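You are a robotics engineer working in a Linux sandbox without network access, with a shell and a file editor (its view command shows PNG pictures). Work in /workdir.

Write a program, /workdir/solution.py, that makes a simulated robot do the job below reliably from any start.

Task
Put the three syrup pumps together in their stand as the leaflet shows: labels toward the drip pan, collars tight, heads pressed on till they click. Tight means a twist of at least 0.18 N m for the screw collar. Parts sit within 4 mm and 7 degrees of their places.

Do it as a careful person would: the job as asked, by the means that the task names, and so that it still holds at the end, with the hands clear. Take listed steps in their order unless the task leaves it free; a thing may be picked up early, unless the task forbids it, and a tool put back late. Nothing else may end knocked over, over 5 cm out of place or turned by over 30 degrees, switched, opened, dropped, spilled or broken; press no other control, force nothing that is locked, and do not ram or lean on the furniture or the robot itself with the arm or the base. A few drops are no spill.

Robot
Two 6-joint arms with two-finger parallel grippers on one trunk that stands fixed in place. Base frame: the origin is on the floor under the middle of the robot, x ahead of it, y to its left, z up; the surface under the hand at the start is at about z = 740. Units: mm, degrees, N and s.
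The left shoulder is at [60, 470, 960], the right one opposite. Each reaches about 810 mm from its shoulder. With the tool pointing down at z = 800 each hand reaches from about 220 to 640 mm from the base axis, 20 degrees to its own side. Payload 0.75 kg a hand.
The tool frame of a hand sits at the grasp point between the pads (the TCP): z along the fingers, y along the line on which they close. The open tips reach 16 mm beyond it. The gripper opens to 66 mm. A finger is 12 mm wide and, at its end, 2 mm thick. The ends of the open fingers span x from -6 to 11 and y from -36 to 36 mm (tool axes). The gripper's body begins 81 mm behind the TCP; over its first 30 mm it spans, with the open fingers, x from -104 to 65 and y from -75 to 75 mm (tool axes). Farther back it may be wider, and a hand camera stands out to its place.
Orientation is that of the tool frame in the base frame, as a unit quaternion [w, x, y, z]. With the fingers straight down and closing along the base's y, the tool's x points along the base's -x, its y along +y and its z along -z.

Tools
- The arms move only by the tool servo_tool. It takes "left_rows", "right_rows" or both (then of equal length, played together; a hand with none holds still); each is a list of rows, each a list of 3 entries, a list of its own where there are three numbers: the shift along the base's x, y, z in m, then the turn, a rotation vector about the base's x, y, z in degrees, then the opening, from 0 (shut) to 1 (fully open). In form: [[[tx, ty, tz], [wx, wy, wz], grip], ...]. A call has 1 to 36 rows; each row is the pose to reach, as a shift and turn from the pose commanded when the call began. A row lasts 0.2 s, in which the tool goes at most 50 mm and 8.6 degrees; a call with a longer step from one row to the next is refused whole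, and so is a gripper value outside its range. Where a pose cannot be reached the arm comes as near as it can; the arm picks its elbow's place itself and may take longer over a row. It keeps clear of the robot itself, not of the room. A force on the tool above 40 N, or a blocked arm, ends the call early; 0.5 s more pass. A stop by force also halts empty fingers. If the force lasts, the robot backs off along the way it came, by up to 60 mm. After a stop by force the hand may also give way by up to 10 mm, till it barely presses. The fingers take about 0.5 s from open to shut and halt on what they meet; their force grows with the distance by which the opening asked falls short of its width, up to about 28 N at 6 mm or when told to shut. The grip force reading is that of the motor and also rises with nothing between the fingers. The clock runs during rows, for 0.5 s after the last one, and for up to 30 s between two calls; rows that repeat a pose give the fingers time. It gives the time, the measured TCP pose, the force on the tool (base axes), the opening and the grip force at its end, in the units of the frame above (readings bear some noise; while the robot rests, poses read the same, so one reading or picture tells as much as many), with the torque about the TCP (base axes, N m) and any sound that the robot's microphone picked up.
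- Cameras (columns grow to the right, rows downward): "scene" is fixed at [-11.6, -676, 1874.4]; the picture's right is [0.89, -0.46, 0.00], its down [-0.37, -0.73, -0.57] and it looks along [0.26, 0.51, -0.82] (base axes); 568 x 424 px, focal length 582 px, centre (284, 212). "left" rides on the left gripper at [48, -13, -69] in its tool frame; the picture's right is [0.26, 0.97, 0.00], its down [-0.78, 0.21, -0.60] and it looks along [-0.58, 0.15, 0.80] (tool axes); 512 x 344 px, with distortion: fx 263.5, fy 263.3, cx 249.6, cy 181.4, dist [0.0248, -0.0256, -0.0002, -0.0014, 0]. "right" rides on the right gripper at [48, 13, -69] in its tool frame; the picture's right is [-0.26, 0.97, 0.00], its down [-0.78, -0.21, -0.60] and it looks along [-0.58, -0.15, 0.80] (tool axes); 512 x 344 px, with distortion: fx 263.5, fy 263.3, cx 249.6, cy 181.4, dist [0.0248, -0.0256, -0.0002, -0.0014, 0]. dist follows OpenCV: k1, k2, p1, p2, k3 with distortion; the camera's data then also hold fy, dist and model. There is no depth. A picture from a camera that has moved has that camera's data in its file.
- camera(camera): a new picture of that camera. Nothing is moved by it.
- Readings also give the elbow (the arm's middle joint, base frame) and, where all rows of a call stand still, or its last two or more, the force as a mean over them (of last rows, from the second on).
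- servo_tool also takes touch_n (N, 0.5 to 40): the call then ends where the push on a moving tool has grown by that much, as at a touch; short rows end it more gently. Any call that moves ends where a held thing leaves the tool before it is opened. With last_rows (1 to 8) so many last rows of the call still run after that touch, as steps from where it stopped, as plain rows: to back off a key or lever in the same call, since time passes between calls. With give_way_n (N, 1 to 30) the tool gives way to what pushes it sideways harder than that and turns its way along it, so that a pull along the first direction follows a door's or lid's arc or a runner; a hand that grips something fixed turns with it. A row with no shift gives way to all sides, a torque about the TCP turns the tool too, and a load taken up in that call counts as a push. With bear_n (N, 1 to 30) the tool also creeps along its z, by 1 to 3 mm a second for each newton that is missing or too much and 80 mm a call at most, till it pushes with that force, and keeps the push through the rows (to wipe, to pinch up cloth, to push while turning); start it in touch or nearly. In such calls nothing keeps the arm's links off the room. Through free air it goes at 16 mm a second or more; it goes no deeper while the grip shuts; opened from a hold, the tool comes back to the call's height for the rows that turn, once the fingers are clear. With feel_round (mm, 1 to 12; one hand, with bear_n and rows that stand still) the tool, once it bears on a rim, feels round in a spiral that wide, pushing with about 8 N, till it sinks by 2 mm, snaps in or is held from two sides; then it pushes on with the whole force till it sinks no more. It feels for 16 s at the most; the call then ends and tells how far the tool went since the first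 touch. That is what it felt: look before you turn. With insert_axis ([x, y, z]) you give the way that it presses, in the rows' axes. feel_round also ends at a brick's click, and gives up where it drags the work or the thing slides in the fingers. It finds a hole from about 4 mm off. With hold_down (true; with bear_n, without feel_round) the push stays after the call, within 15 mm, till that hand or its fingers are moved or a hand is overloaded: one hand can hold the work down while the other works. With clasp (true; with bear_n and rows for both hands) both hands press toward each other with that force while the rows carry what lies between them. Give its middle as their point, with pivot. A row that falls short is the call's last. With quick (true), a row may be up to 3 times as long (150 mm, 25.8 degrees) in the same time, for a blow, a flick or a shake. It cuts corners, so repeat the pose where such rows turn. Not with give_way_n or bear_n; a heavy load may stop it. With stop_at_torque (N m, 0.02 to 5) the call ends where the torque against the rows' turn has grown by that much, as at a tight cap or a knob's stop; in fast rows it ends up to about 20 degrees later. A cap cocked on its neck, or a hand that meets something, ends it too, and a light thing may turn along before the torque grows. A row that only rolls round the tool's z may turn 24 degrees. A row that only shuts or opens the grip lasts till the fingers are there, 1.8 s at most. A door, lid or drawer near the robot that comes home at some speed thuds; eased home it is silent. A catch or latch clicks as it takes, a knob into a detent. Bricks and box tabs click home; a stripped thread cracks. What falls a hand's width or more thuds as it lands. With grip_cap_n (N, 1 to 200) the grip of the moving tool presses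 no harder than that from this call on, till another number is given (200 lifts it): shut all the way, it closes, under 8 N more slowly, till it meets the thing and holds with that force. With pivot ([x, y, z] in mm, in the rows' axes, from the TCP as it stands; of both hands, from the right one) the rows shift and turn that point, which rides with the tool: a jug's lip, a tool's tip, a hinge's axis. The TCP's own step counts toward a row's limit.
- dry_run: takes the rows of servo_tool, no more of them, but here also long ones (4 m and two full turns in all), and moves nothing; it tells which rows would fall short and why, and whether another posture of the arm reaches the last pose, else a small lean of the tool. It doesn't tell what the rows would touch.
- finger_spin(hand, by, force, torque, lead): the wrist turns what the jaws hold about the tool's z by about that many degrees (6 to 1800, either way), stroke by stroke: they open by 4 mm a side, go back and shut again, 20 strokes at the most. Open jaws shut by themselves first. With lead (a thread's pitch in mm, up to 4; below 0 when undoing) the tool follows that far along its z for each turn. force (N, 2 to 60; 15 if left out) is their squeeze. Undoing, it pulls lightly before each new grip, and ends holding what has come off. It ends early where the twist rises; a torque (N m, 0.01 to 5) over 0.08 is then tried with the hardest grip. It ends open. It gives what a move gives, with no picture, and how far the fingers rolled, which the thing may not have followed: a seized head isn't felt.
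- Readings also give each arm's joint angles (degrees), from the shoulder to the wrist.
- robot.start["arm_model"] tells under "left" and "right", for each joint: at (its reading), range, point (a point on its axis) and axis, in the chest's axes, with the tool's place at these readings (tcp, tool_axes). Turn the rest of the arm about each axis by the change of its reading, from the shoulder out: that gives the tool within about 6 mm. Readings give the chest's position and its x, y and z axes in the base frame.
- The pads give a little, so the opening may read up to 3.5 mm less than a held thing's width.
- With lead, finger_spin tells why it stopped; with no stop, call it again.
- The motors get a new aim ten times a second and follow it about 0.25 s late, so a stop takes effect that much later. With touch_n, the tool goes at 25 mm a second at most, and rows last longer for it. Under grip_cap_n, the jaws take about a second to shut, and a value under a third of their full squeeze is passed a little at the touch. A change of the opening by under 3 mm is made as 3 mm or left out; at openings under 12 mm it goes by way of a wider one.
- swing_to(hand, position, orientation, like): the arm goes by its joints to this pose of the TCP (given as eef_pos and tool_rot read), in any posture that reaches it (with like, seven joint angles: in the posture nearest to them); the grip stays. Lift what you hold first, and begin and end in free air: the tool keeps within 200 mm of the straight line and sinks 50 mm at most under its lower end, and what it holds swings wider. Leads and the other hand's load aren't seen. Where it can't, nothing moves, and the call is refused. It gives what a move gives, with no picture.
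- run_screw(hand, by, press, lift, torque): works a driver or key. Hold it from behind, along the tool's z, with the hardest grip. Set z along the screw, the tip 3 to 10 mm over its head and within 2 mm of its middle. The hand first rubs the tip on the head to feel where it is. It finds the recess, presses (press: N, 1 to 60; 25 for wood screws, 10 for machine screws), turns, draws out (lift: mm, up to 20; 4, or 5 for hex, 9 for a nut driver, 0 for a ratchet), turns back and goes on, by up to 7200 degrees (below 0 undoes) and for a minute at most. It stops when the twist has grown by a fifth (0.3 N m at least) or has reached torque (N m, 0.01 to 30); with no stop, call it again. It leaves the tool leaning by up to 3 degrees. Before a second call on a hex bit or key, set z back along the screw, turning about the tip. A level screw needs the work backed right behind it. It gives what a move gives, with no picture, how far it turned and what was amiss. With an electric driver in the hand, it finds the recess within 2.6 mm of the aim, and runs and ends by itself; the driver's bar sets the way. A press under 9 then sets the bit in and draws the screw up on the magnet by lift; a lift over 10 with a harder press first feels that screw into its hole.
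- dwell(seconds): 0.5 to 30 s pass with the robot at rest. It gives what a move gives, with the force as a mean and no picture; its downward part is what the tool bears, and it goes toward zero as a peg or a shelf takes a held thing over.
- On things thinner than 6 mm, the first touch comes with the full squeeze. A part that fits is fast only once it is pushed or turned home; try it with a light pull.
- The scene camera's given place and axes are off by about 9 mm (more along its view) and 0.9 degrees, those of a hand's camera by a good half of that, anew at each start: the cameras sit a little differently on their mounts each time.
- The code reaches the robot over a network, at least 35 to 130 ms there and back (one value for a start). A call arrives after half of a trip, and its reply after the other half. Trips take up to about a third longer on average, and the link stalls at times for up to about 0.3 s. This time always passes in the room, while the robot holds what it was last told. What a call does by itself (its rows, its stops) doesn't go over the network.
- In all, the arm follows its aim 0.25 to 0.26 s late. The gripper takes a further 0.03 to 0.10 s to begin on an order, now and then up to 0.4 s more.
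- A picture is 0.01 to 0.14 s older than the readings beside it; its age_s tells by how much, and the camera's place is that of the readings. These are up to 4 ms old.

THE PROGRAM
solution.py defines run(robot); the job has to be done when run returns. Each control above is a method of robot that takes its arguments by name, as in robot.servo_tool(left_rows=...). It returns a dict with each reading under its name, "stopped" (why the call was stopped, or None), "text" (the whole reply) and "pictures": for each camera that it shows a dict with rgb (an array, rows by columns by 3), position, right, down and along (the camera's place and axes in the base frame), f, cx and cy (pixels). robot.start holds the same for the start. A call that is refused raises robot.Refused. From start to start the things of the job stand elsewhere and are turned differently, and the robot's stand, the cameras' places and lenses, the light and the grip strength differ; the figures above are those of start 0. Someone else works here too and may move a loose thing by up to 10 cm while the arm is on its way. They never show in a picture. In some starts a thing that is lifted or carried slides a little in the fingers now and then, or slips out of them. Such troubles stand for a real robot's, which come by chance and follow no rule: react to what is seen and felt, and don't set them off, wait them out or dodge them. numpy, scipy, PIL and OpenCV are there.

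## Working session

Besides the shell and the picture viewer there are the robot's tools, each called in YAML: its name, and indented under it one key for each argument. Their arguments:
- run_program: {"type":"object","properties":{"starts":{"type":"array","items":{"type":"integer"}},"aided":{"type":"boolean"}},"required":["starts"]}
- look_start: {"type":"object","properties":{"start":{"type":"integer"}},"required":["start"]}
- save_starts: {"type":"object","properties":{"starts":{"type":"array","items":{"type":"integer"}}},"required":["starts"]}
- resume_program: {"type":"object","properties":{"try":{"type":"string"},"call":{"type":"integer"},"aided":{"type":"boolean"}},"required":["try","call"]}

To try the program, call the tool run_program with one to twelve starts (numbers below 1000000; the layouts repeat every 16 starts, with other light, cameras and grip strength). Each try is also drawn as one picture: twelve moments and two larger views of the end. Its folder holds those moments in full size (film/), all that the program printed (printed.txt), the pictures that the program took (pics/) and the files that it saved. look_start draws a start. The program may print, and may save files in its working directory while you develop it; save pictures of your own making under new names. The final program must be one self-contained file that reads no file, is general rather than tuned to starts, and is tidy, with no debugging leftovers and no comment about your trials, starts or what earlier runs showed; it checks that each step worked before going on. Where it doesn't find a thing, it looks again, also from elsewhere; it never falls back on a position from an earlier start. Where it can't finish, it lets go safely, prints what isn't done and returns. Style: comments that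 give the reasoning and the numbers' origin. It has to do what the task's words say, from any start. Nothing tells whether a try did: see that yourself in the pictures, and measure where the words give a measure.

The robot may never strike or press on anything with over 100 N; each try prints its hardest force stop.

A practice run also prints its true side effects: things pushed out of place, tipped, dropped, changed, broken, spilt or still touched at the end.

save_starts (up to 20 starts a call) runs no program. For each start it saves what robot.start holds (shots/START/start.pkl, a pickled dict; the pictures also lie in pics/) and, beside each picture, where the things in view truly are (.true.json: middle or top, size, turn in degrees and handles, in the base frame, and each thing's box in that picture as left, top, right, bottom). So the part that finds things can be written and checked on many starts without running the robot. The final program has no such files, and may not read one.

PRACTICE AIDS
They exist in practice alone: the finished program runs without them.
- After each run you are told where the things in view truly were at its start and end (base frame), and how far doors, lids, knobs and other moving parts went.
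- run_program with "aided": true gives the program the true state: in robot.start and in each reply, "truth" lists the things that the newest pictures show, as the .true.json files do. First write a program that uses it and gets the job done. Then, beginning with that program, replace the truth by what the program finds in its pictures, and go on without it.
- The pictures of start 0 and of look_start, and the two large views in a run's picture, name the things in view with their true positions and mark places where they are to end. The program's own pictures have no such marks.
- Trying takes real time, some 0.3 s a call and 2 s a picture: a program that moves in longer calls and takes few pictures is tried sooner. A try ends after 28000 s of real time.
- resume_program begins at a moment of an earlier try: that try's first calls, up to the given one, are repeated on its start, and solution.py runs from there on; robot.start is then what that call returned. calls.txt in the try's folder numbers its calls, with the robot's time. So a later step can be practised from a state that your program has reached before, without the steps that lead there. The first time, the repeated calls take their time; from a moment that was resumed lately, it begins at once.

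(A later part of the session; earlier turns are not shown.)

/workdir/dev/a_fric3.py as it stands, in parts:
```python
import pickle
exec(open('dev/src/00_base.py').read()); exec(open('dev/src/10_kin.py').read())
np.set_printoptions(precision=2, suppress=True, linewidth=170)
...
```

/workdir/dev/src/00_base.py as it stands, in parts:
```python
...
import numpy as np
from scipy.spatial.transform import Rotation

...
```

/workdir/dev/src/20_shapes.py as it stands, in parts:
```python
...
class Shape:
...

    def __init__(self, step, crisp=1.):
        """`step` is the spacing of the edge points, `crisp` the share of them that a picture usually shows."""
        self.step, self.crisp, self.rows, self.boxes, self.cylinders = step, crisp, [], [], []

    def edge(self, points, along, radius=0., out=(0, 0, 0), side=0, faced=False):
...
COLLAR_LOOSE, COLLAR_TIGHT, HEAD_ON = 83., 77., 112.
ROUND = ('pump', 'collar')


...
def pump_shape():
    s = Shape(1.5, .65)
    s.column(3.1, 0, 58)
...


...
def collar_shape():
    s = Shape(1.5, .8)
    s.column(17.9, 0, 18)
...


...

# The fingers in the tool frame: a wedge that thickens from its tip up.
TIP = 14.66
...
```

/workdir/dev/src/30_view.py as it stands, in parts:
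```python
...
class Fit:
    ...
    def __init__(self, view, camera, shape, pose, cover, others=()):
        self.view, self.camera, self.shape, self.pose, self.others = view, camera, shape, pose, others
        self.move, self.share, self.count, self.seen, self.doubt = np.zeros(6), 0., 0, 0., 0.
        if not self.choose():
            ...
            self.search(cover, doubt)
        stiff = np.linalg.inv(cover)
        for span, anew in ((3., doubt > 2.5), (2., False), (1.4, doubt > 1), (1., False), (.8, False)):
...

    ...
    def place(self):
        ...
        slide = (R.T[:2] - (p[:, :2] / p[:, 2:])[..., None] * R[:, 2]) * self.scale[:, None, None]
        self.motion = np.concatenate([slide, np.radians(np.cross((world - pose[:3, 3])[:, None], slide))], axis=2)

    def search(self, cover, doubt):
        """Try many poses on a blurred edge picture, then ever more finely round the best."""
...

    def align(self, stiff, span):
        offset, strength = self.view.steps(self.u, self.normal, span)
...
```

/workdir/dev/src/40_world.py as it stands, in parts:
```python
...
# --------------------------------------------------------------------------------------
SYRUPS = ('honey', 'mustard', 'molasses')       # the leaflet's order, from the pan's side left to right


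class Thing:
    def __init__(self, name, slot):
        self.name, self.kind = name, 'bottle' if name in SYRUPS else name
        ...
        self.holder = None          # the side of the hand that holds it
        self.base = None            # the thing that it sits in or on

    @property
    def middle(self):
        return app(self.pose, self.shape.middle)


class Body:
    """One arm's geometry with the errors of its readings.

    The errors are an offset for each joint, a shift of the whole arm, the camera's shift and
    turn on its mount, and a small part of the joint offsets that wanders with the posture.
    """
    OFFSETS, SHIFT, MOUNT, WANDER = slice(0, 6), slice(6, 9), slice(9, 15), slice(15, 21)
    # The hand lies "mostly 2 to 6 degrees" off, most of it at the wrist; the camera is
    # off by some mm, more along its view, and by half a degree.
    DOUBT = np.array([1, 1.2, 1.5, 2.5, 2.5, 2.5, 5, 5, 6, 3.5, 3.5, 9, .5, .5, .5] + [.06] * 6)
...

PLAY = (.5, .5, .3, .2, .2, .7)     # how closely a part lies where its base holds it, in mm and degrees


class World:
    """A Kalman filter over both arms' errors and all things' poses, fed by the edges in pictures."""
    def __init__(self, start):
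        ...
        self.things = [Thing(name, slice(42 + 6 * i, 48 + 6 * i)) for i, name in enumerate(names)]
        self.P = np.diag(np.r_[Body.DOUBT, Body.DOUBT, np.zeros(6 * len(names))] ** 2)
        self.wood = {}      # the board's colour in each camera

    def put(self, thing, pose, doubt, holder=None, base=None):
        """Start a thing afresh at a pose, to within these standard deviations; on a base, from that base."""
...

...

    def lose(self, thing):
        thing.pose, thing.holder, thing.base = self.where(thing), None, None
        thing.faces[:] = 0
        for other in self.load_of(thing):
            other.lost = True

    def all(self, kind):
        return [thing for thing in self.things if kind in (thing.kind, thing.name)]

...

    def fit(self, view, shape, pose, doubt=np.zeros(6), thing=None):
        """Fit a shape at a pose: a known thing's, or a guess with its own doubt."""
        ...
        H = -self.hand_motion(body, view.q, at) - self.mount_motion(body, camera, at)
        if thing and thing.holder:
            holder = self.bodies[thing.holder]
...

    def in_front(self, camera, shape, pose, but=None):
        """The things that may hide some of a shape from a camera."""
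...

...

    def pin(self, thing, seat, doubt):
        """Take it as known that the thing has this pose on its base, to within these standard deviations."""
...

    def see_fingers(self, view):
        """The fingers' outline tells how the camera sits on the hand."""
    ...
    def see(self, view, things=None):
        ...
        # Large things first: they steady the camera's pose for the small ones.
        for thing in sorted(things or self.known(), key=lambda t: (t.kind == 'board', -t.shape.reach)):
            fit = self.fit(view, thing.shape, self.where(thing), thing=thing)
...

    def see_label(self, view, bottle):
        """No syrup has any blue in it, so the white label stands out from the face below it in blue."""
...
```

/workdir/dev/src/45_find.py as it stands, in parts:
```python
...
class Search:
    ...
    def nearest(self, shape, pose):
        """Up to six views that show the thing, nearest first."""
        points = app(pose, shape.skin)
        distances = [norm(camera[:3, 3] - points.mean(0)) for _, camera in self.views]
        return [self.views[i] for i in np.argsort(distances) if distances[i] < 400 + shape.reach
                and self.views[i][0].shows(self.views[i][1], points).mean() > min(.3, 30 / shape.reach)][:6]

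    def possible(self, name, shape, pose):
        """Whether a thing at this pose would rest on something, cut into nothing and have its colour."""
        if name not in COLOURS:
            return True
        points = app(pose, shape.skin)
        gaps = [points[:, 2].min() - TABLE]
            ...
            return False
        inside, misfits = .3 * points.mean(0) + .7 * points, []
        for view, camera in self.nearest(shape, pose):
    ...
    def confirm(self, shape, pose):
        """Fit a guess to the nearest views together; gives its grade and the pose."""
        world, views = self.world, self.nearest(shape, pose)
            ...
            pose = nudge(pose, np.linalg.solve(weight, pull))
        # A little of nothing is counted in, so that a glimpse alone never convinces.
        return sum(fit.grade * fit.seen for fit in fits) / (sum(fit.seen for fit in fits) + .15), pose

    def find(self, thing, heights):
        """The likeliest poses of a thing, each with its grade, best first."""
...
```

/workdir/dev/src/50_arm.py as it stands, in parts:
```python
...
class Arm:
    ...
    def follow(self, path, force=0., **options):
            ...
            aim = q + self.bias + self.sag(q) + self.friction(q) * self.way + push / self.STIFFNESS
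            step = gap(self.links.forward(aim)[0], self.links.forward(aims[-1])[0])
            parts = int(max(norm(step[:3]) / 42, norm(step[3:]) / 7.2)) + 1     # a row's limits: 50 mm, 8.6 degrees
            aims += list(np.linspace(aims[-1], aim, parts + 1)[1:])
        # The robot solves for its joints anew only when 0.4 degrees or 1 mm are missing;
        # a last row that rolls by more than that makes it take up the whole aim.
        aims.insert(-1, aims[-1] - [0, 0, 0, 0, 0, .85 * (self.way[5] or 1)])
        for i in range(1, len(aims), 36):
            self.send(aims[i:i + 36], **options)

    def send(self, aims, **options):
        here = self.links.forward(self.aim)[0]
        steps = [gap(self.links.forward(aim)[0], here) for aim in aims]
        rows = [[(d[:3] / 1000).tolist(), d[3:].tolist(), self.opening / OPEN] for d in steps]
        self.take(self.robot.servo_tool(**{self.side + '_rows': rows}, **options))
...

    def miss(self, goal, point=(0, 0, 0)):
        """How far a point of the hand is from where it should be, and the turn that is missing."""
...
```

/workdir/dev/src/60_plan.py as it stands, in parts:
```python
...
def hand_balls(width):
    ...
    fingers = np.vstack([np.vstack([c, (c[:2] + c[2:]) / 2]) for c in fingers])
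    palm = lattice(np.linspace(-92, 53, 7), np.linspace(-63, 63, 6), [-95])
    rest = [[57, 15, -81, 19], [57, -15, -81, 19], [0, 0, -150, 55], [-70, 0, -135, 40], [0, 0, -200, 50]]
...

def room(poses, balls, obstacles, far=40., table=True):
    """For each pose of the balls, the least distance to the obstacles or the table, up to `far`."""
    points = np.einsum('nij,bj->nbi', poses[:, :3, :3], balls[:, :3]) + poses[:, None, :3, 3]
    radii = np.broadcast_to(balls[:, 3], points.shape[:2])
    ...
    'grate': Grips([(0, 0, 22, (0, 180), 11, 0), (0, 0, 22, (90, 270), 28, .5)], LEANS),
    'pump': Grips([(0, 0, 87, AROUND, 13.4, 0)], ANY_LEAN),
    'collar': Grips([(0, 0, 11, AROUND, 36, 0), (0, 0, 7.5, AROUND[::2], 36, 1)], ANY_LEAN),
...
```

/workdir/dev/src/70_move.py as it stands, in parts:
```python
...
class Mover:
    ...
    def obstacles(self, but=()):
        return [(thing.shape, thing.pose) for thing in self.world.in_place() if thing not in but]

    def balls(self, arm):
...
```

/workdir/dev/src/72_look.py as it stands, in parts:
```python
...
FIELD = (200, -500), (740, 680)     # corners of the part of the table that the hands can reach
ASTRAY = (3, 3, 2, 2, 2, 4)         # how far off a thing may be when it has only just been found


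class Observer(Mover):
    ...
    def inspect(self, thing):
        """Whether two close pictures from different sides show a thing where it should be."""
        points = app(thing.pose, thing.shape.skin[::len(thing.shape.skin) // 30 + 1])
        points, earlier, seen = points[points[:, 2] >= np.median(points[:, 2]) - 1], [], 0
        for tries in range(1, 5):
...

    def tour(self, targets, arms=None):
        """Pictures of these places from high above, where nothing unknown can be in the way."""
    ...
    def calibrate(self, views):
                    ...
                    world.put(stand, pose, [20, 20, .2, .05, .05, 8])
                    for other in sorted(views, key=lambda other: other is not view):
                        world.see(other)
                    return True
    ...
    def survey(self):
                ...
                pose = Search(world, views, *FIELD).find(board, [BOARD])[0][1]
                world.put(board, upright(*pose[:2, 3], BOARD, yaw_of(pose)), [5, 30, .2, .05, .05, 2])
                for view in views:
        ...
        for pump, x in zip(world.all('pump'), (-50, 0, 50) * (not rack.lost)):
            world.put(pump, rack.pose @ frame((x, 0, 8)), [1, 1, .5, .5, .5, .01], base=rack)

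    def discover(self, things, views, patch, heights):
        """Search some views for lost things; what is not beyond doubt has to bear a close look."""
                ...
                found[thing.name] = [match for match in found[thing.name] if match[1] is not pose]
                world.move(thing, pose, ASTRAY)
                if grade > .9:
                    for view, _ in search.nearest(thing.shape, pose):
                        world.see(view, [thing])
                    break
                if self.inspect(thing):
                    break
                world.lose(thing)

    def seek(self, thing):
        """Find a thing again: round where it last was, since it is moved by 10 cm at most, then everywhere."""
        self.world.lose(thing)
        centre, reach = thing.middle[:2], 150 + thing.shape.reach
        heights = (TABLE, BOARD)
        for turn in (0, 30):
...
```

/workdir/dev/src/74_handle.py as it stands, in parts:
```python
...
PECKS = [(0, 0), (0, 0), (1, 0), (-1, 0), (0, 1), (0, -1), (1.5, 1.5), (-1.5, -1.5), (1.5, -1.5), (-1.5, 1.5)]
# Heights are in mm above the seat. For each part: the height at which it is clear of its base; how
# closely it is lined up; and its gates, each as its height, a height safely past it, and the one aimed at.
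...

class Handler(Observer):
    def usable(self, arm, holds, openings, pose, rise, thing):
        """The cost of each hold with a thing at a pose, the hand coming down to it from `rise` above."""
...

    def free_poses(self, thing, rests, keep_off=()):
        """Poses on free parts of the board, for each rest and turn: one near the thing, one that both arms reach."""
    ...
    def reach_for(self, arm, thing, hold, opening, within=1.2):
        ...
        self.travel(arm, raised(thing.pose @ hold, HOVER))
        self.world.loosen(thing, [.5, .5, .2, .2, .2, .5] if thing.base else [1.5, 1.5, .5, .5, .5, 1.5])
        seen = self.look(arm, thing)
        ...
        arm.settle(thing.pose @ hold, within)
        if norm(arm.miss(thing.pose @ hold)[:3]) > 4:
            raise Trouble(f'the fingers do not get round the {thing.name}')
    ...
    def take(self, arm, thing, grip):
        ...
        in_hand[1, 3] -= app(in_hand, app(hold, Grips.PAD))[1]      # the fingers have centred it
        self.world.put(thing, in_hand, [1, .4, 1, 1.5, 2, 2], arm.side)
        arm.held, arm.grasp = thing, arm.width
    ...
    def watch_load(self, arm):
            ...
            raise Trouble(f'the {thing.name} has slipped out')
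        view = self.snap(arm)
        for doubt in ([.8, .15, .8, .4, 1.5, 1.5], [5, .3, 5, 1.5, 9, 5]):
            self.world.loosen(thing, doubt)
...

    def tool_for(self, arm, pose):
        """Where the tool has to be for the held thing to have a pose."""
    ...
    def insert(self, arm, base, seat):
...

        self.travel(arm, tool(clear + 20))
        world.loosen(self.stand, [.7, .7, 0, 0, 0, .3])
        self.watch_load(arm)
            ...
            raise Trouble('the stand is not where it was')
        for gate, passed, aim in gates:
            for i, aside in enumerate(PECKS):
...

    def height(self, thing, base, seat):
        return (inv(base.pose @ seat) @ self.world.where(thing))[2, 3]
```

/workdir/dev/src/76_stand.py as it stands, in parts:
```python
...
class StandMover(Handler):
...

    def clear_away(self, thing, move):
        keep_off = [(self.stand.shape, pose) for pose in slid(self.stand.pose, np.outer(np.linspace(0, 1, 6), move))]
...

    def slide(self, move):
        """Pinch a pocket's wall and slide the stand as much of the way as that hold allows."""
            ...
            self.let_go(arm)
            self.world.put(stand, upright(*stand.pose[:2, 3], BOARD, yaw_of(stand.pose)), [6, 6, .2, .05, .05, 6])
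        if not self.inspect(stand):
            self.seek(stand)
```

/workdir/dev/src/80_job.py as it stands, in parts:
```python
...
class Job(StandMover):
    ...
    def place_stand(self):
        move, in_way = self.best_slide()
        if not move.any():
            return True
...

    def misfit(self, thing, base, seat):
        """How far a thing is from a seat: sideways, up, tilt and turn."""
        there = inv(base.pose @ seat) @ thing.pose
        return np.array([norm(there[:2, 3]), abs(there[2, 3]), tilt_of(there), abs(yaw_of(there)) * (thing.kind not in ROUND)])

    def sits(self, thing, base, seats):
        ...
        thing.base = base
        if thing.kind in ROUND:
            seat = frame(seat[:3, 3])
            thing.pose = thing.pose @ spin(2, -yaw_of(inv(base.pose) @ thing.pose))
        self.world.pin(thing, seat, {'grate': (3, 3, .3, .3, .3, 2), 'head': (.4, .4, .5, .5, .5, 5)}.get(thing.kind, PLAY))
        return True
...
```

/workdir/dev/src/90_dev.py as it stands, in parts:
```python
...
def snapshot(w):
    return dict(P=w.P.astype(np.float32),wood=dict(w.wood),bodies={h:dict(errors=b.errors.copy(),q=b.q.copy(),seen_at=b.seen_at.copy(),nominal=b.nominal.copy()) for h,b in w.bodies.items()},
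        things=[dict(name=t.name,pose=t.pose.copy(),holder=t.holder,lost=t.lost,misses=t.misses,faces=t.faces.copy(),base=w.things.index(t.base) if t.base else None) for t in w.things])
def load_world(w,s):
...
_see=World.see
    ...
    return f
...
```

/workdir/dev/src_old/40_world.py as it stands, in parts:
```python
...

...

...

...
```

View /workdir/dev/v.png

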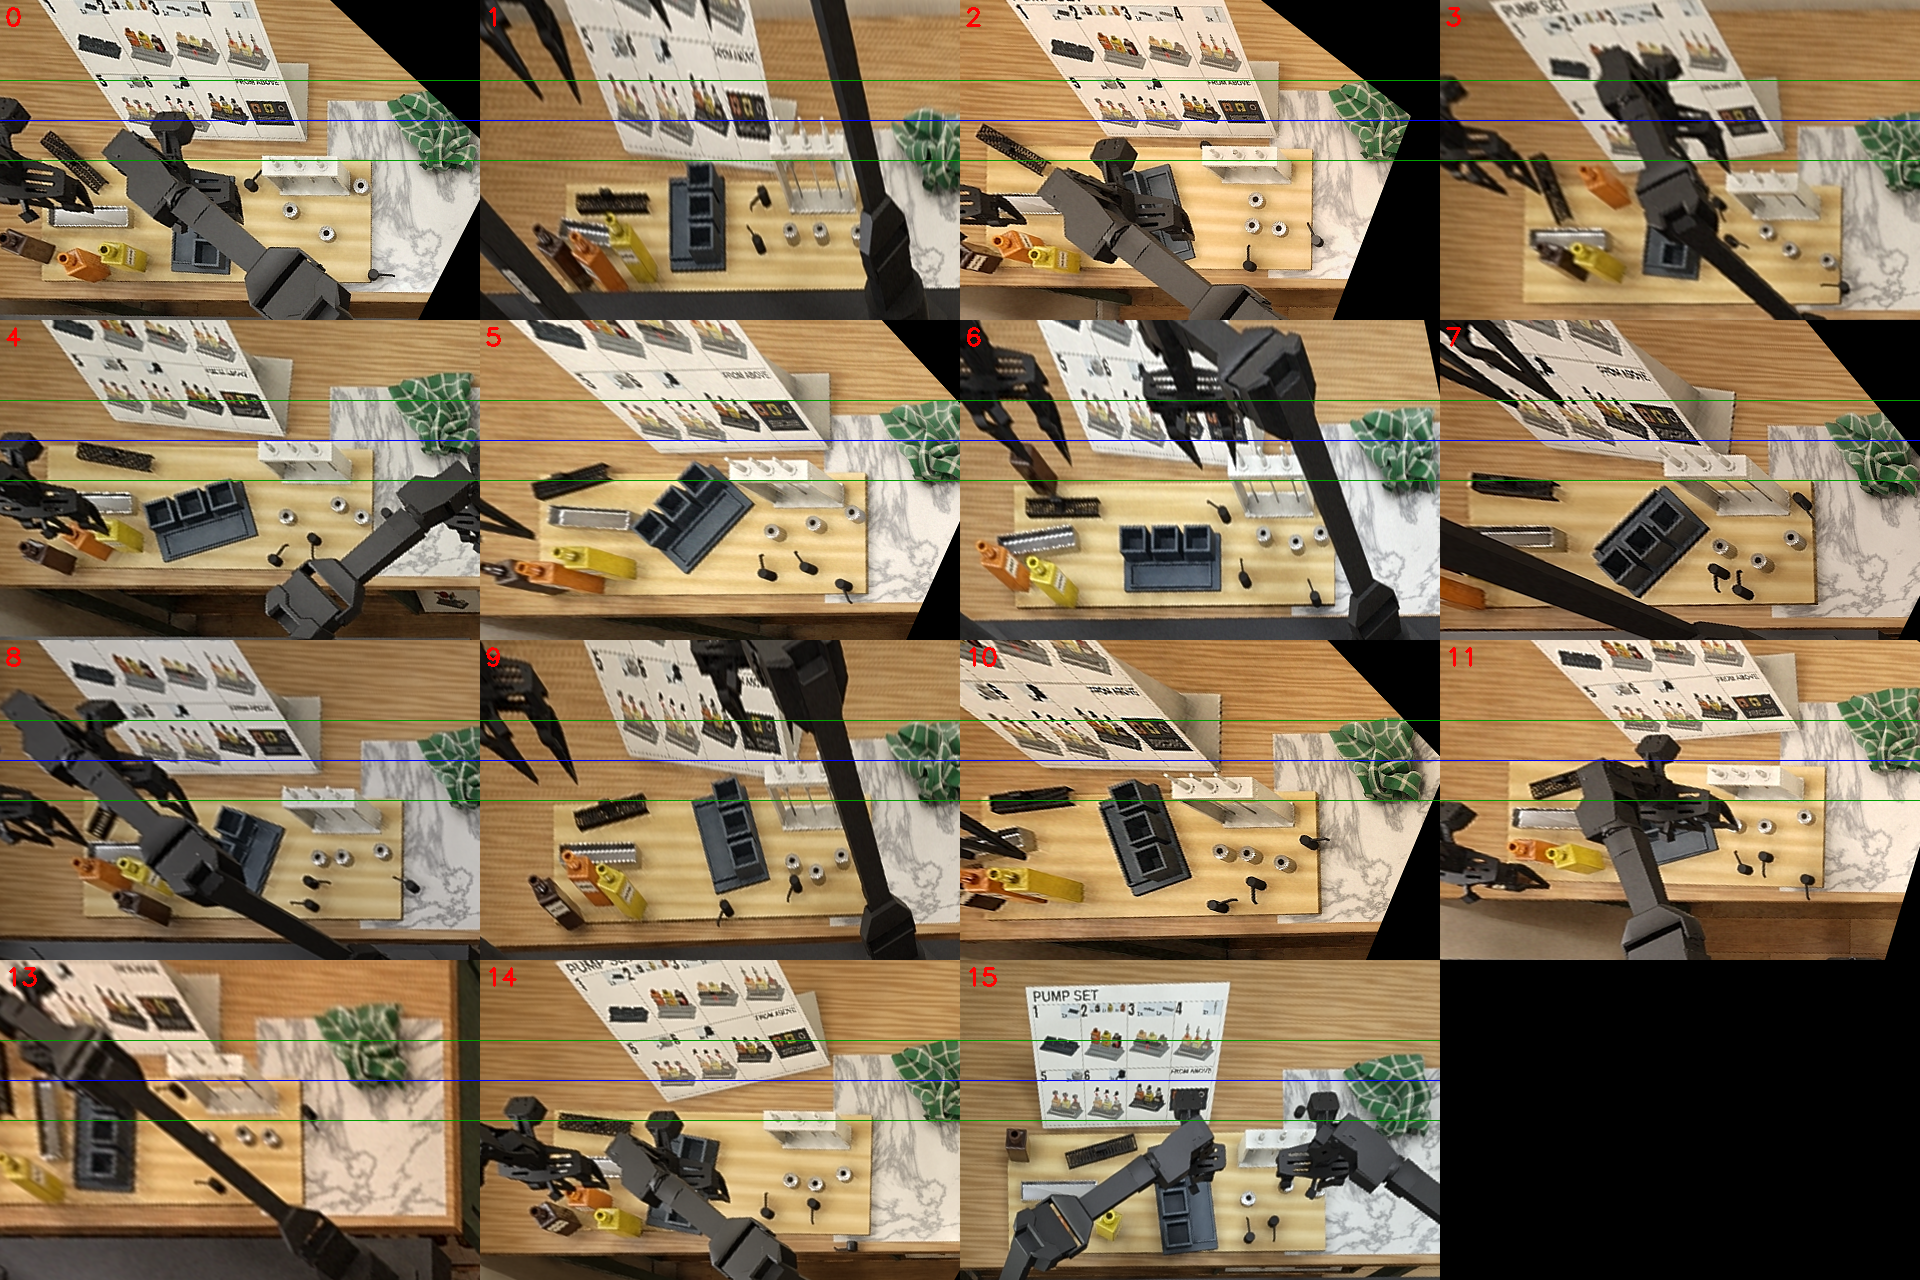

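```bash
cd /workdir/dev; rm -rf src_old; cp -r src src_old; python - <<'E'
import re
def sub(f,a,b,n=1):
    p='src/'+f; s=open(p).read(); assert s.count(a)>=1,(f,a); assert n!=1 or s.count(a)==1,(f,a,s.count(a)); open(p,'w').write(s.replace(a,b))
def between(f,a,b,new):
    p='src/'+f; s=open(p).read(); i=s.index(a); j=s.index(b,i) if b else len(s); open(p,'w').write(s[:i]+new+s[j:])
sub('00_base.py','from scipy.spatial','from scipy.linalg import block_diag\nfrom scipy.spatial')
# ---- fitting
between('30_view.py','        self.move, self.share, self.count, self.seen, self.doubt =','        stiff = np.linalg.inv','''        self.cover, self.move, self.share, self.count, self.seen, self.doubt = cover, np.zeros(6), 0., 0, 0., 0.
        if not self.choose():
            return
        self.doubt = doubt = self.pixels(cover)
        if doubt > 2.5:
            self.move = search([self], cover)
''')
between('30_view.py','    def search(self, cover, doubt):','    def align(','''    def pixels(self, cover):
        """How far the points may be off in the picture, for this covariance of the pose."""
        return np.sqrt(np.einsum('nai,ij,naj->', self.motion, cover, self.motion) / self.count)

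    def scores(self, moves, blur):
        """For each move, how well the points would lie on a blurred edge picture."""
        view, few = self.view, slice(None, None, self.count // 120 + 1)
        if view.field is None:
            view.field = edge_field(view.logged) * view.free[..., None]
        u = self.u[few] + ((moves - self.move) @ self.motion[few].reshape(-1, 6).T).reshape(len(moves), -1, 2)
        found = pick(cv2.GaussianBlur(view.field, (0, 0), blur), u[..., 0], u[..., 1])
        return (found * doubled(self.normal[few])).sum(2).mean(1)

''')
open('src/30_view.py','a').write('''

def search(fits, cover):
    """The move that suits some fits of one thing best: many are tried, then ever more finely round the best."""
    rng, root = np.random.default_rng(0), np.linalg.cholesky(cover).T
    doubts, shares = np.array([(fit.pixels(cover), fit.seen) for fit in fits]).T
    best, spread = np.zeros((1, 6)), 1.3
    while True:
        count = 3000 if doubts.max() * spread > 8 or len(fits) > 1 else 600
        tries = np.vstack([best, best[rng.integers(len(best), size=count)] + spread * rng.standard_normal((count, 6))])
        scores = [fit.scores(tries @ root, np.clip(doubt * spread / 7, 1., 4.)) for fit, doubt in zip(fits, doubts)]
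        best = tries[np.argsort(.002 * (tries ** 2).sum(1) - shares @ scores / shares.sum())[:12 * len(fits)]]
        if doubts.max() * spread < 3 / len(fits):
            return best[0] @ root
        spread /= 2.5 ** (1 / len(fits))


def joint_grade(fits):
    """A little of nothing is counted in, so that a glimpse alone never convinces."""
    return sum(fit.grade * fit.seen for fit in fits) / (sum(fit.seen for fit in fits) + .1)
''')
# ---- world
sub('40_world.py','''class Thing:
''','''PLAY = np.array([.5, .5, .3, .2, .2, .7])       # how closely a part lies where its base holds it, in mm and degrees


class Thing:
''')
sub('40_world.py','''left to right


PLAY''','''left to right
PLAY''')
sub('40_world.py','''PLAY = (.5, .5, .3, .2, .2, .7)     # how closely a part lies where its base holds it, in mm and degrees


''','')
sub('40_world.py','''        self.base = None            # the thing that it sits in or on
''','''        self.base = None            # the thing that it sits in or on
        self.firm = False           # known to stand level, or to be seated on its base
''')
sub('40_world.py','''        return app(self.pose, self.shape.middle)
''','''        return app(self.pose, self.shape.middle)

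    @property
    def leeway(self):
        """How it may have moved unnoticed; between the pads it can only slide along them and swing."""
        if self.holder:
            return np.array([5, .3, 5, 2, 9, 5])
        turn = min(np.degrees(4 / self.shape.reach), 6)
        if self.firm:
            return 2 * PLAY if self.base else np.array([4, 4, .4, .2, .2, turn])
        return np.array([3, 3, 3, 4, 4, turn])
''')
between('40_world.py','    def put(self','    def lose(','''    def put(self, thing, pose, doubt, holder=None, base=None, hand=None):
        """Start a thing afresh at a pose, to within these standard deviations from the hand or else its base."""
        thing.pose, thing.holder, thing.base = pose, holder, base
        thing.lost, thing.firm, thing.misses = False, False, 0
        G = np.eye(len(self.P))
        G[thing.slot] = self.hand_motion(hand, hand.q, pose[:3, 3]) if hand else 0
        if base and not hand:
            G[thing.slot, base.slot] = carry(pose[:3, 3] - base.pose[:3, 3])
        self.P = G @ self.P @ G.T
        self.P[thing.slot, thing.slot] += np.diag(np.square(doubt))

    def move(self, thing, pose):
        """The thing has turned up at another pose, and what sits on it has gone along."""
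        change = pose @ inv(thing.pose)
        for other in self.load_of(thing):
            other.pose, other.lost, other.misses = change @ other.pose, False, 0

''')
between('40_world.py','    def lose(','    def all(','''    def lose(self, thing):
        thing.pose, thing.holder, thing.base, thing.firm = self.where(thing), None, None, False
        thing.faces[:] = 0
        self.loosen(thing, [30, 30, 15, 10, 10, 20])
        for other in self.load_of(thing):
            other.lost = True

''')
between('40_world.py','    def fit(self, view','    def in_front(','''    def fit(self, view, shape, pose, doubt=np.zeros(6), thing=None, believed=True):
        """Fit a shape at a pose with some doubt; if the pose is `believed`, with the filter's doubt on top."""
        body, camera, at = self.bodies[view.side], self.camera(view), pose[:3, 3]
        H = -self.hand_motion(body, view.q, at) - self.mount_motion(body, camera, at)
        if thing and thing.holder and believed:
            holder = self.bodies[thing.holder]
            H += self.hand_motion(holder, holder.q, at)
            H[:, thing.slot] = np.kron(np.eye(2), holder.tool()[:3, :3])
        elif thing:
            H[:, thing.slot] = np.eye(6)
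        cover = believed * H @ self.P @ H.T + np.diag(np.square(doubt) + 1e-4)
        fit = Fit(view, camera, shape, pose, cover, self.in_front(camera, shape, pose, thing))
        fit.H = H
        return fit

''')
sub('40_world.py','if thing and thing.holder and believed:','if thing and thing.holder:')
between('40_world.py','    def pin(','    def see_fingers(','''    def pin(self, thing, pose, doubt):
        """Take it as known that the thing has this pose, on its base if any, to within these standard deviations."""
        H, thing.firm = np.eye(len(self.P))[thing.slot], True
        if thing.base:
            H[:, thing.base.slot] = -carry(thing.pose[:3, 3] - thing.base.pose[:3, 3])
        weight = np.diag(1 / np.square(doubt))
        self.update(H, weight, weight @ gap(pose, thing.pose))

    def level(self, thing):
        """What stands about upright, clear of the board's edge, is exactly level and at its support's height."""
        x, y, z = thing.pose[:3, 3]
        beyond = (np.abs(app(inv(self.things[1].pose), (x, y, z))) - SHAPES['board'].high)[:2].max()
        height = BOARD if beyond < 0 else TABLE
        near = abs(z - height) < 3.5 + 2.5 * np.sqrt(self.P[thing.slot, thing.slot][2, 2])
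        if near and abs(beyond) > 10 and tilt_of(thing.pose) < 8 and not thing.base:
            self.pin(thing, upright(x, y, height, yaw_of(thing.pose)), [1e3, 1e3, .2, .1, .1, 1e3])

    def adopt(self, thing, fits):
        """Take in several fits of a thing at once."""
        fits = [fit for fit in fits if fit.good]
        if fits:
            self.update(np.vstack([fit.H for fit in fits]), block_diag(*[fit.weight for fit in fits]),
                        np.concatenate([fit.pull for fit in fits]))
        self.level(thing)
        for fit in fits * (thing.kind == 'bottle'):
            self.see_label(fit.view, thing)

    def measure(self, thing, views):
        """Whether one pose of a thing suits several views; in a single one, any parallel edge may pass for its own."""
        pose, doubt = thing.pose, np.diag(thing.leeway ** 2)
        fits = [self.fit(view, thing.shape, pose, thing=thing) for view in views]
        for cover in (fits[-1].cover + doubt, doubt / 6, None):
            fits = [self.fit(view, thing.shape, pose, .7 * PLAY, thing, believed=False) for view in views]
            fits = [fit for fit in fits if fit.count]
            if len(fits) < 2:
                return False
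            if cover is not None:
                pose = nudge(pose, search(fits, cover))
        if joint_grade(fits) < .74:
            return False
        self.move(thing, pose)
        self.loosen(thing, thing.leeway)
        self.adopt(thing, fits)
        return True

''')
between('40_world.py','        for thing in sorted(things or','    def see_label(','''        for thing in sorted(self.known() if things is None else things, key=lambda t: (t.kind == 'board', -t.shape.reach)):
            fit = self.fit(view, thing.shape, self.where(thing), thing=thing)
            if not fit.count:
                continue
            clear = (fit.seen > .5 or thing.holder) and fit.scale.mean() > .7
            if clear and fit.grade < .92 and thing.kind != 'board':
                before = self.P.copy()
                self.loosen(thing, thing.leeway)
                wider = self.fit(view, thing.shape, self.where(thing), thing=thing)
                fit, self.P = (wider, self.P) if wider.grade > max(fit.grade + .13, .9) else (fit, before)
            fits[thing] = fit
            if fit.good:
                self.update(fit.H, fit.weight, fit.pull)
                thing.misses = 0
                if thing.kind == 'bottle':
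                    self.see_label(view, thing)
            elif clear:
                thing.misses += 1
        return fits

''')
# ---- search
between('45_find.py','        points = app(pose, shape.skin)\n        gaps','        inside, misfits','''        points = app(pose, shape.skin)
        column, gaps = np.vstack([points + UP * h for h in (0, 4, 8, 12)]), [np.inf]
        for other in self.world.in_place():
            if other.kind != 'board' and norm(other.middle - points.mean(0)) < other.shape.reach + shape.reach + 5:
                gaps += [other.shape.distance(app(inv(other.pose), column)).min(),
                         shape.distance(app(inv(pose) @ other.pose, other.shape.skin)).min()]
        foot = points[:, 2].min()
        if min(gaps) < -3 or foot < TABLE - 12 or (foot > BOARD + 9 and min(gaps) > 6):
            return False
''')
between('45_find.py','        # A little of nothing','    def find(','''        return joint_grade(fits), pose, fits

''')
sub('45_find.py','''gives its grade and the pose."""''','''gives its grade and the pose."""''')
sub('45_find.py','return joint_grade(fits), pose, fits','return joint_grade(fits), pose')
# ---- arm
between('50_arm.py','            step = gap(self.links.forward(aim)','        # The robot solves','''            aims += self.rows(aims[-1], aim)
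''')
between('50_arm.py','        for i in range(1, len(aims), 36):','    def send(','''        aims = np.array(aims)
        while len(aims) > 1:
            # A call has 36 rows at most, and its turns are told from where it began, so they stay well under 180.
            turns = [norm(self.step(aims[0], aim)[3:]) for aim in aims[1:37]]
            count = int(np.cumprod(np.less(turns, 120)).sum())
            self.send(aims[1:count + 1], **options)
            aims = aims[count:]

    def step(self, a, b):
        return gap(self.links.forward(b)[0], self.links.forward(a)[0])

    def rows(self, a, b):
        """The way between two aims in steps within a row's limits of 50 mm and 8.6 degrees."""
        step = self.step(a, b)
        if norm(step[:3]) < 44 and norm(step[3:]) < 7 and norm(b - a) < 30:
            return [b]
        return self.rows(a, (a + b) / 2) + self.rows((a + b) / 2, b)

''')
between('50_arm.py','        here = self.links.forward(self.aim)[0]','        rows = [[(d[:3]','''        steps = [self.step(self.aim, aim) for aim in aims]
''')
between('50_arm.py','    def miss(self',None,'''    def settle(self, goal, within=1., points=np.zeros((1, 3)), tries=6):
        """Come down to a pose until some points that ride with the hand are within so many mm sideways.

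        Each joint takes a short run-up the way it will go on, so its friction has no slack left.
        """
        q = self.body.solve(goal)
        back = self.body.solve(raised(goal, 6)) - q
        back = np.sign(back + 1e-3) * np.maximum(np.abs(back), .35)
        for _ in range(tries):
            self.follow([q + back * share for share in (1, 1, .5, .15, 0)])
            self.learn(q)
            miss = app(goal, points) - app(self.pose(), points)
            if norm(miss[:, :2]).max() < within and np.abs(miss[:, 2]).max() < 2 and norm(gap(goal, self.pose())[3:]) < 1:
                return True
        return False
''')
# ---- plan
between('60_plan.py','    palm = lattice','\n\ndef room','''    rail = lattice([-12, 12], np.linspace(-63, 63, 8), [-94], [15])
    cameras = np.vstack([lattice([54], [-13, 13], [-78], [14]), lattice([-88, -66], [-9, 9], [-118], [20])])
    wrist = [[0, 0, -125, 38], [0, 0, -165, 42], [0, 0, -200, 45]]
    return np.vstack([as_balls(fingers), rail, cameras, wrist])


FOREARM = lattice([0], [0], [-40, -80, -120, -160], [30])       # balls back from the wrist
''')
sub('60_plan.py',"Grips([(0, 0, 87, AROUND","Grips([(0, 0, 89, AROUND")
sub('20_shapes.py','''# The fingers in the tool frame''','''# The leaflet leans on an easel just behind the board. It is only kept clear of, with room to spare.
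EASEL = Shape(100.)
EASEL.block(5, 260, 0, 300)
EASEL.done()
EASEL_PLACE = frame((185, 0, -10)) @ spin(1, 25)

# The fingers in the tool frame''')
sub('70_move.py','''        return [(thing.shape, thing.pose) for thing in self.world.in_place() if thing not in but]
''','''        easel = [] if self.board.lost else [(EASEL, self.board.pose @ EASEL_PLACE)]
        return [(thing.shape, thing.pose) for thing in self.world.in_place() if thing not in but] + easel
''')
# ---- look
sub('72_look.py','''ASTRAY = (3, 3, 2, 2, 2, 4)         # how far off a thing may be when it has only just been found
''','')
between('72_look.py','        points, earlier, seen =','    def tour(','''        points, earlier, views = points[points[:, 2] >= np.median(points[:, 2]) - 1], [], []
        for _ in range(3):
            arm = (self.face(points, 150 + thing.shape.reach / 2, earlier) or
                   self.face(points, 250 + thing.shape.reach / 2, earlier))
            if arm:
                views.append(self.snap(arm))
                self.world.see(views[-1], [other for other in self.world.known() if other not in self.world.load_of(thing)])
            if len(views) > 1 and self.world.measure(thing, views):
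                return True
        return False

''')
sub('72_look.py','''"""Whether two close pictures from different sides show a thing where it should be."""''','''"""Whether close pictures from different sides show a thing about where it should be."""''')
sub('72_look.py','''                    for other in sorted(views, key=lambda other: other is not view):
''','''                    stand.firm = True
                    for other in sorted(views, key=lambda other: other is not view):
''')
sub('72_look.py','upright(*pose[:2, 3], BOARD, yaw_of(pose)), [5, 30','upright(*pose[:2, 3], BOARD, wrap(yaw_of(pose), 180)), [5, 30')
sub('72_look.py','''base=rack)
''','''base=rack)
            pump.firm = True
''')
between('72_look.py','                world.move(thing, pose, ASTRAY)','    def seek(','''                if grade > .9:
                    fits = [world.fit(view, thing.shape, pose, PLAY) for view, _ in search.nearest(thing.shape, pose)]
                    for fit in fits:
                        fit.H[:, thing.slot] = np.eye(6)
                    world.move(thing, pose)
                    world.adopt(thing, fits)
                    break
                world.move(thing, pose)
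                if self.inspect(thing):
                    break
                world.lose(thing)

''')
E
grep -n "def measure" -A22 src/40_world.py
```

```text
210:    def measure(self, thing, views):
211-        """Whether one pose of a thing suits several views; in a single one, any parallel edge may pass for its own."""
212-        pose, doubt = thing.pose, np.diag(thing.leeway ** 2)
213-        fits = [self.fit(view, thing.shape, pose, thing=thing) for view in views]
214-        for cover in (fits[-1].cover + doubt, doubt / 6, None):
215-            fits = [self.fit(view, thing.shape, pose, .7 * PLAY, thing, believed=False) for view in views]
216-            fits = [fit for fit in fits if fit.count]
217-            if len(fits) < 2:
218-                return False
219-            if cover is not None:
220-                pose = nudge(pose, search(fits, cover))
221-        if joint_grade(fits) < .74:
222-            return False
223-        self.move(thing, pose)
224-        self.loosen(thing, thing.leeway)
225-        self.adopt(thing, fits)
226-        return True
227-
228-    def see_fingers(self, view):
229-        """The fingers' outline tells how the camera sits on the hand."""
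230-        body = self.bodies[view.side]
231-        view.mask()
232-        H = -self.mount_motion(body, body.mount, np.zeros(3))
```

```bash
cd /workdir/dev; cat > ed.py <<'E'
def sub(f,a,b,n=1):
    p='/workdir/dev/src/'+f; s=open(p).read(); assert s.count(a)>=1,(f,a); assert n!=1 or s.count(a)==1,(f,a,s.count(a)); open(p,'w').write(s.replace(a,b))
def between(f,a,b,new):
    p='/workdir/dev/src/'+f; s=open(p).read(); i=s.index(a); j=s.index(b,i) if b else len(s); open(p,'w').write(s[:i]+new+s[j:])
E
python - <<'E'
exec(open('ed.py').read())
between('40_world.py','        pose, doubt = thing.pose, np.diag(thing.leeway','        self.move(thing, pose)\n        self.loosen','''        tries = []
        for widths in ((1, .3, 0), (2.5, 1, .3, 0)):
            pose = thing.pose
            for width in widths:
                fits = [self.fit(view, thing.shape, pose, .7 * PLAY, thing, believed=False) for view in views]
                fits = [fit for fit in fits if fit.count]
                if width and fits:
                    pose = nudge(pose, search(fits, np.diag((width * thing.leeway) ** 2)))
            tries.append((joint_grade(fits) * (len(fits) > 1) - .04 * len(tries), pose, fits))
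            if tries[0][0] > .95:
                break
        grade, pose, fits = max(tries, key=lambda found: found[0])
        if grade < .74:
            return False
''')
sub('40_world.py','''# how closely a part lies where its base holds it, in mm and degrees
''','''# how closely a part lies where its base holds it, in mm and degrees
LOST = [30, 30, 15, 10, 10, 20]                 # so much doubt that the pictures alone decide
''')
sub('40_world.py','np.zeros(6 * len(names))] ** 2)','LOST * len(names)] ** 2)')
sub('40_world.py','self.loosen(thing, [30, 30, 15, 10, 10, 20])','self.loosen(thing, LOST)')
between('72_look.py','                if grade > .9:','    def seek(','''                world.move(thing, pose)
                if grade > .9:
                    world.adopt(thing, [world.fit(view, thing.shape, pose, [2, 2, 2, .5, .5, 1], thing, believed=False)
                                        for view, _ in search.nearest(thing.shape, pose)])
                    break
                if self.inspect(thing):
                    break
                world.lose(thing)

''')
sub('20_shapes.py','''    def __init__(self, step, crisp=1.):
        """`step` is the spacing of the edge points, `crisp` the share of them that a picture usually shows."""
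        self.step, self.crisp, self.rows, self.boxes, self.cylinders = step, crisp, [], [], []
''','''    def __init__(self, step, crisp=1., round=False):
        """`step` is the spacing of the edge points, `crisp` the share of them that a picture usually shows."""
        self.step, self.crisp, self.round = step, crisp, round
        self.rows, self.boxes, self.cylinders = [], [], []
''')
sub('20_shapes.py','Shape(1.5, .65)','Shape(1.5, .65, round=True)')
sub('20_shapes.py','Shape(1.5, .8)','Shape(1.5, .8, round=True)')
sub('20_shapes.py',"ROUND = ('pump', 'collar')\n",'')
sub('80_job.py','(thing.kind not in ROUND)','(not thing.shape.round)')
sub('80_job.py','if thing.kind in ROUND:','if thing.shape.round:')
sub('30_view.py','''        self.motion = np.concatenate([slide, np.radians(np.cross((world - pose[:3, 3])[:, None], slide))], axis=2)
''','''        swing = np.radians(np.cross((world - pose[:3, 3])[:, None], slide))
        swing -= self.shape.round * (swing @ pose[:3, 2:3]) * pose[:3, 2]       # a round thing's spin does not show
        self.motion = np.concatenate([slide, swing], axis=2)
''')
# ---- handling
between('74_handle.py','# Heights are in mm above the seat','class Handler','''# Heights are in mm above the seat. For each part: the height at which it is clear of its base; how closely
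# it is lined up; and its gates, each with the heights aimed at in turn and the ones that show it is through.
FITTINGS = {
    'bottle': (26, .9, {26: [(18, 21), (10, 13), (-3, 3)]}),        # the pocket's rim
    'pan': (5, 1., {5: [(-3, 3.2)]}),                               # the frame on the stand
    'grate': (19, 1.4, {19: [(12, 15.5), (-3, 3)]}),                # the pan's rim
    'pump': (76, 1.2, {76: [(64, 70)], 13: [(3, 8), (-3, 3.5)]}),   # its tube, then its body enter the neck
    'collar': (39, .9, {8: [(-3, 3.2)]}),                           # over the stem, then onto the neck
    'head': (10.4, .7, {10.4: [(1.5, 7.6)]}),                       # onto the stem, down to the catch at 5
}


''')
between('74_handle.py','    def usable(','    def free_poses','''    def usable(self, arm, holds, openings, pose, rise, thing, extra=()):
        """The cost of each hold with a thing at a pose, the hand coming down to it from `rise` above."""
        tools = pose @ holds
        cost = effort(arm.body, tools) + .5 * strain(arm.body, raised(tools, rise))
        cost[tilt_of(tools) < 120] = np.inf
        obstacles = self.obstacles([thing]) + list(extra)
        q = arm.body.solve(tools)
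        forearms = shifted(spin(2, q[:, 0]) @ spin(1, q[:, 1] + q[:, 2]), (tools @ [0, 0, -arm.links.lengths[2], 1])[:, :3])
        for opening in np.unique(openings):
            some = np.isfinite(cost) & (openings == opening)
            if some.any():
                gaps = np.min([room(raised(tools[some], h), hand_balls(opening), obstacles, 15) for h in (0, 20, 40)] +
                              [room(forearms[some], FOREARM, obstacles, 15)], 0)
                cost[some] += np.where(gaps > .5, np.exp(-gaps / 3) * 3, np.inf)
        return cost

    def costs(self, thing, pose, rise=HOVER, extra=()):
        grips = GRIPS[thing.kind]
        return np.array([self.usable(arm, grips.holds, grips.openings, pose, rise, thing, extra) for arm in self.arms])

''')
sub('74_handle.py','self.world.loosen(thing, [.5, .5, .2, .2, .2, .5] if thing.base else [1.5, 1.5, .5, .5, .5, 1.5])','self.world.loosen(thing, .35 * thing.leeway)')
sub('74_handle.py','norm(arm.miss(thing.pose @ hold)[:3]) > 4','norm(gap(thing.pose @ hold, arm.pose())[:3]) > 4')
sub('74_handle.py','[1, .4, 1, 1.5, 2, 2], arm.side)',"[.7, .4, .7, 1, 1, 1], arm.side)")
between('74_handle.py','        view = self.snap(arm)\n        for doubt in','    def tool_for(','''        self.world.loosen(thing, .1 * thing.leeway)
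        self.world.see(self.snap(arm))

    def let_go(self, arm, base=None, seat=None):
        """Open the fingers without a jolt and draw them away upward."""
        thing = arm.held
        if seat is None:
            self.world.put(thing, self.world.where(thing), 2 * PLAY, base=base, hand=arm.body)
        else:
            self.world.put(thing, base.pose @ seat, 2 * PLAY, base=base)
        arm.held = None
        arm.relax()
        arm.set_fingers(arm.width + 14)
        arm.glide(raised(arm.pose(), HOVER), 8)
        arm.opening = OPEN

''')
between('74_handle.py','        for gate, passed, aim in gates:','    def height(','''        # A square part has to clear its opening at all four corners.
        corners = lattice([-1, 1], [-1, 1], [0]) * thing.shape.high * (thing.kind in ('bottle', 'pan', 'grate'))
        for gate, stages in gates.items():
            for i, aside in enumerate(PECKS):
                if i or gate == max(gates):
                    if i % 2 == 0:
                        arm.glide(tool(gate + 8))
                        self.watch_load(arm)
                    arm.settle(tool(gate + 3, aside), within, app(thing.pose, corners + UP * (max(gates) - gate)))
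                if all(sinks(aim, aside) < through for aim, through in stages):
                    break
            else:
                raise Trouble(f'the {thing.name} does not go in')
        if thing.kind == 'pan':
            # Its far wall may ride on the frame unfelt, since it hinges in the pinch; a shuffle drops it in.
            for aside in ((0, 2.5), (0, -2.5), (2, 0), (-2, 0), (0, 0)):
                sinks(-1.5, aside)

''')
sub('74_handle.py','''        self.travel(arm, tool(clear + 20))
''','''        def sinks(aim, aside):
            arm.glide(tool(aim, aside), 3.5, learn=False)
            return self.height(thing, base, seat)

        self.travel(arm, tool(clear + 20))
''')
# ---- stand
between('76_stand.py','    def clear_away(','    def slide(','''    def filled(self, pose):
        """What will stand in the pockets in the end, as obstacles."""
        parts = (('bottle', 0), ('collar', COLLAR_TIGHT), ('head', HEAD_ON))
        return [(SHAPES[kind], pose @ frame((x, y, FLOOR + z))) for x, y in POCKETS for kind, z in parts]

    def hemmed_in(self):
        """The loose parts that the hands could hardly get at any more once the stand is filled."""
        def cost(thing, extra=()):
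            return (self.costs(thing, thing.pose, extra=extra) + GRIPS[thing.kind].costs).min()
        parts = [thing for thing in self.world.in_place() if thing.kind in FITTINGS and not thing.base]
        return [thing for thing in parts if cost(thing, self.filled(self.stand.pose)) > cost(thing) + 3.5]

    def clear_away(self, thing, move):
        way = slid(self.stand.pose, np.outer(np.linspace(0, 1, 6), move))
        places = self.free_poses(thing, RESTS[thing.kind][:1], [(self.stand.shape, pose) for pose in way])
        places = [place for place in places if self.costs(thing, place, extra=self.filled(way[-1])).min() < 2.5]
        cost, arm, grip, target = self.plan(thing, places, HOVER) if places else [np.inf] * 4
        if not np.isfinite(cost):
            raise Trouble(f'the {thing.name} cannot be cleared away')
        self.pick_up(arm, thing, grip)
        self.put_down(arm, places[target] if np.ndim(target) == 0 else target)

''')
sub('76_stand.py','''            self.world.put(stand, upright(*stand.pose[:2, 3], BOARD, yaw_of(stand.pose)), [6, 6, .2, .05, .05, 6])
''','''            stand.pose, stand.firm = upright(*stand.pose[:2, 3], BOARD, yaw_of(stand.pose)), True
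''')
between('80_job.py','        if not move.any():','    def misfit(','''        if move.any() and not in_way:
            self.slide(move)
            return False
        in_way = in_way or self.hemmed_in()
        if in_way:
            self.clear_away(in_way[0], move)
        return not in_way

''')
sub('80_job.py','self.world.pin(thing, seat, {','self.world.pin(thing, base.pose @ seat, {')
sub('80_job.py','''        finally:
            self.let_go(arm, base)
''','''        finally:
            self.let_go(arm, base, seats[target])
''')
between('90_dev.py','def see(w,view','    return f\n','''def see(w,view,things=None):
    live=len(w.wood) and view.i==len(LOG)-1
    if live: LOG[view.i]['world']=snapshot(w)
    f=_see(w,view,things)
    if live: say('  see',view.i,view.side[0],' '.join('%s%d%s:%.2f%s'%(t.name[:4],w.things.index(t),'*'*bool(t.holder),x.grade,'' if x.good else '?') for t,x in f.items() if t.kind!='board' and (x.scale.mean()>1.3 or t.holder or (not x.good and t.misses))))
''')
sub('90_dev.py','misses=t.misses,','misses=t.misses,firm=t.firm,')
sub('90_dev.py',"for n in 'plan best_slide height'","for n in 'plan best_slide height hemmed_in'")
sub('90_dev.py','_find=Search.find','''_measure=World.measure; _jg=joint_grade; JG=[]
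def joint_grade(f): JG.append(_jg(f)); return JG[-1]
def measure(w,thing,views):
    JG.clear(); p=thing.pose; r=_measure(w,thing,views); say('measure',show(thing),np.array(JG),r,np.round(gap(thing.pose,p),1),'firm'*thing.firm); return r
World.measure=measure
_find=Search.find''')
E
./build.sh
```

```text
(no output)
```

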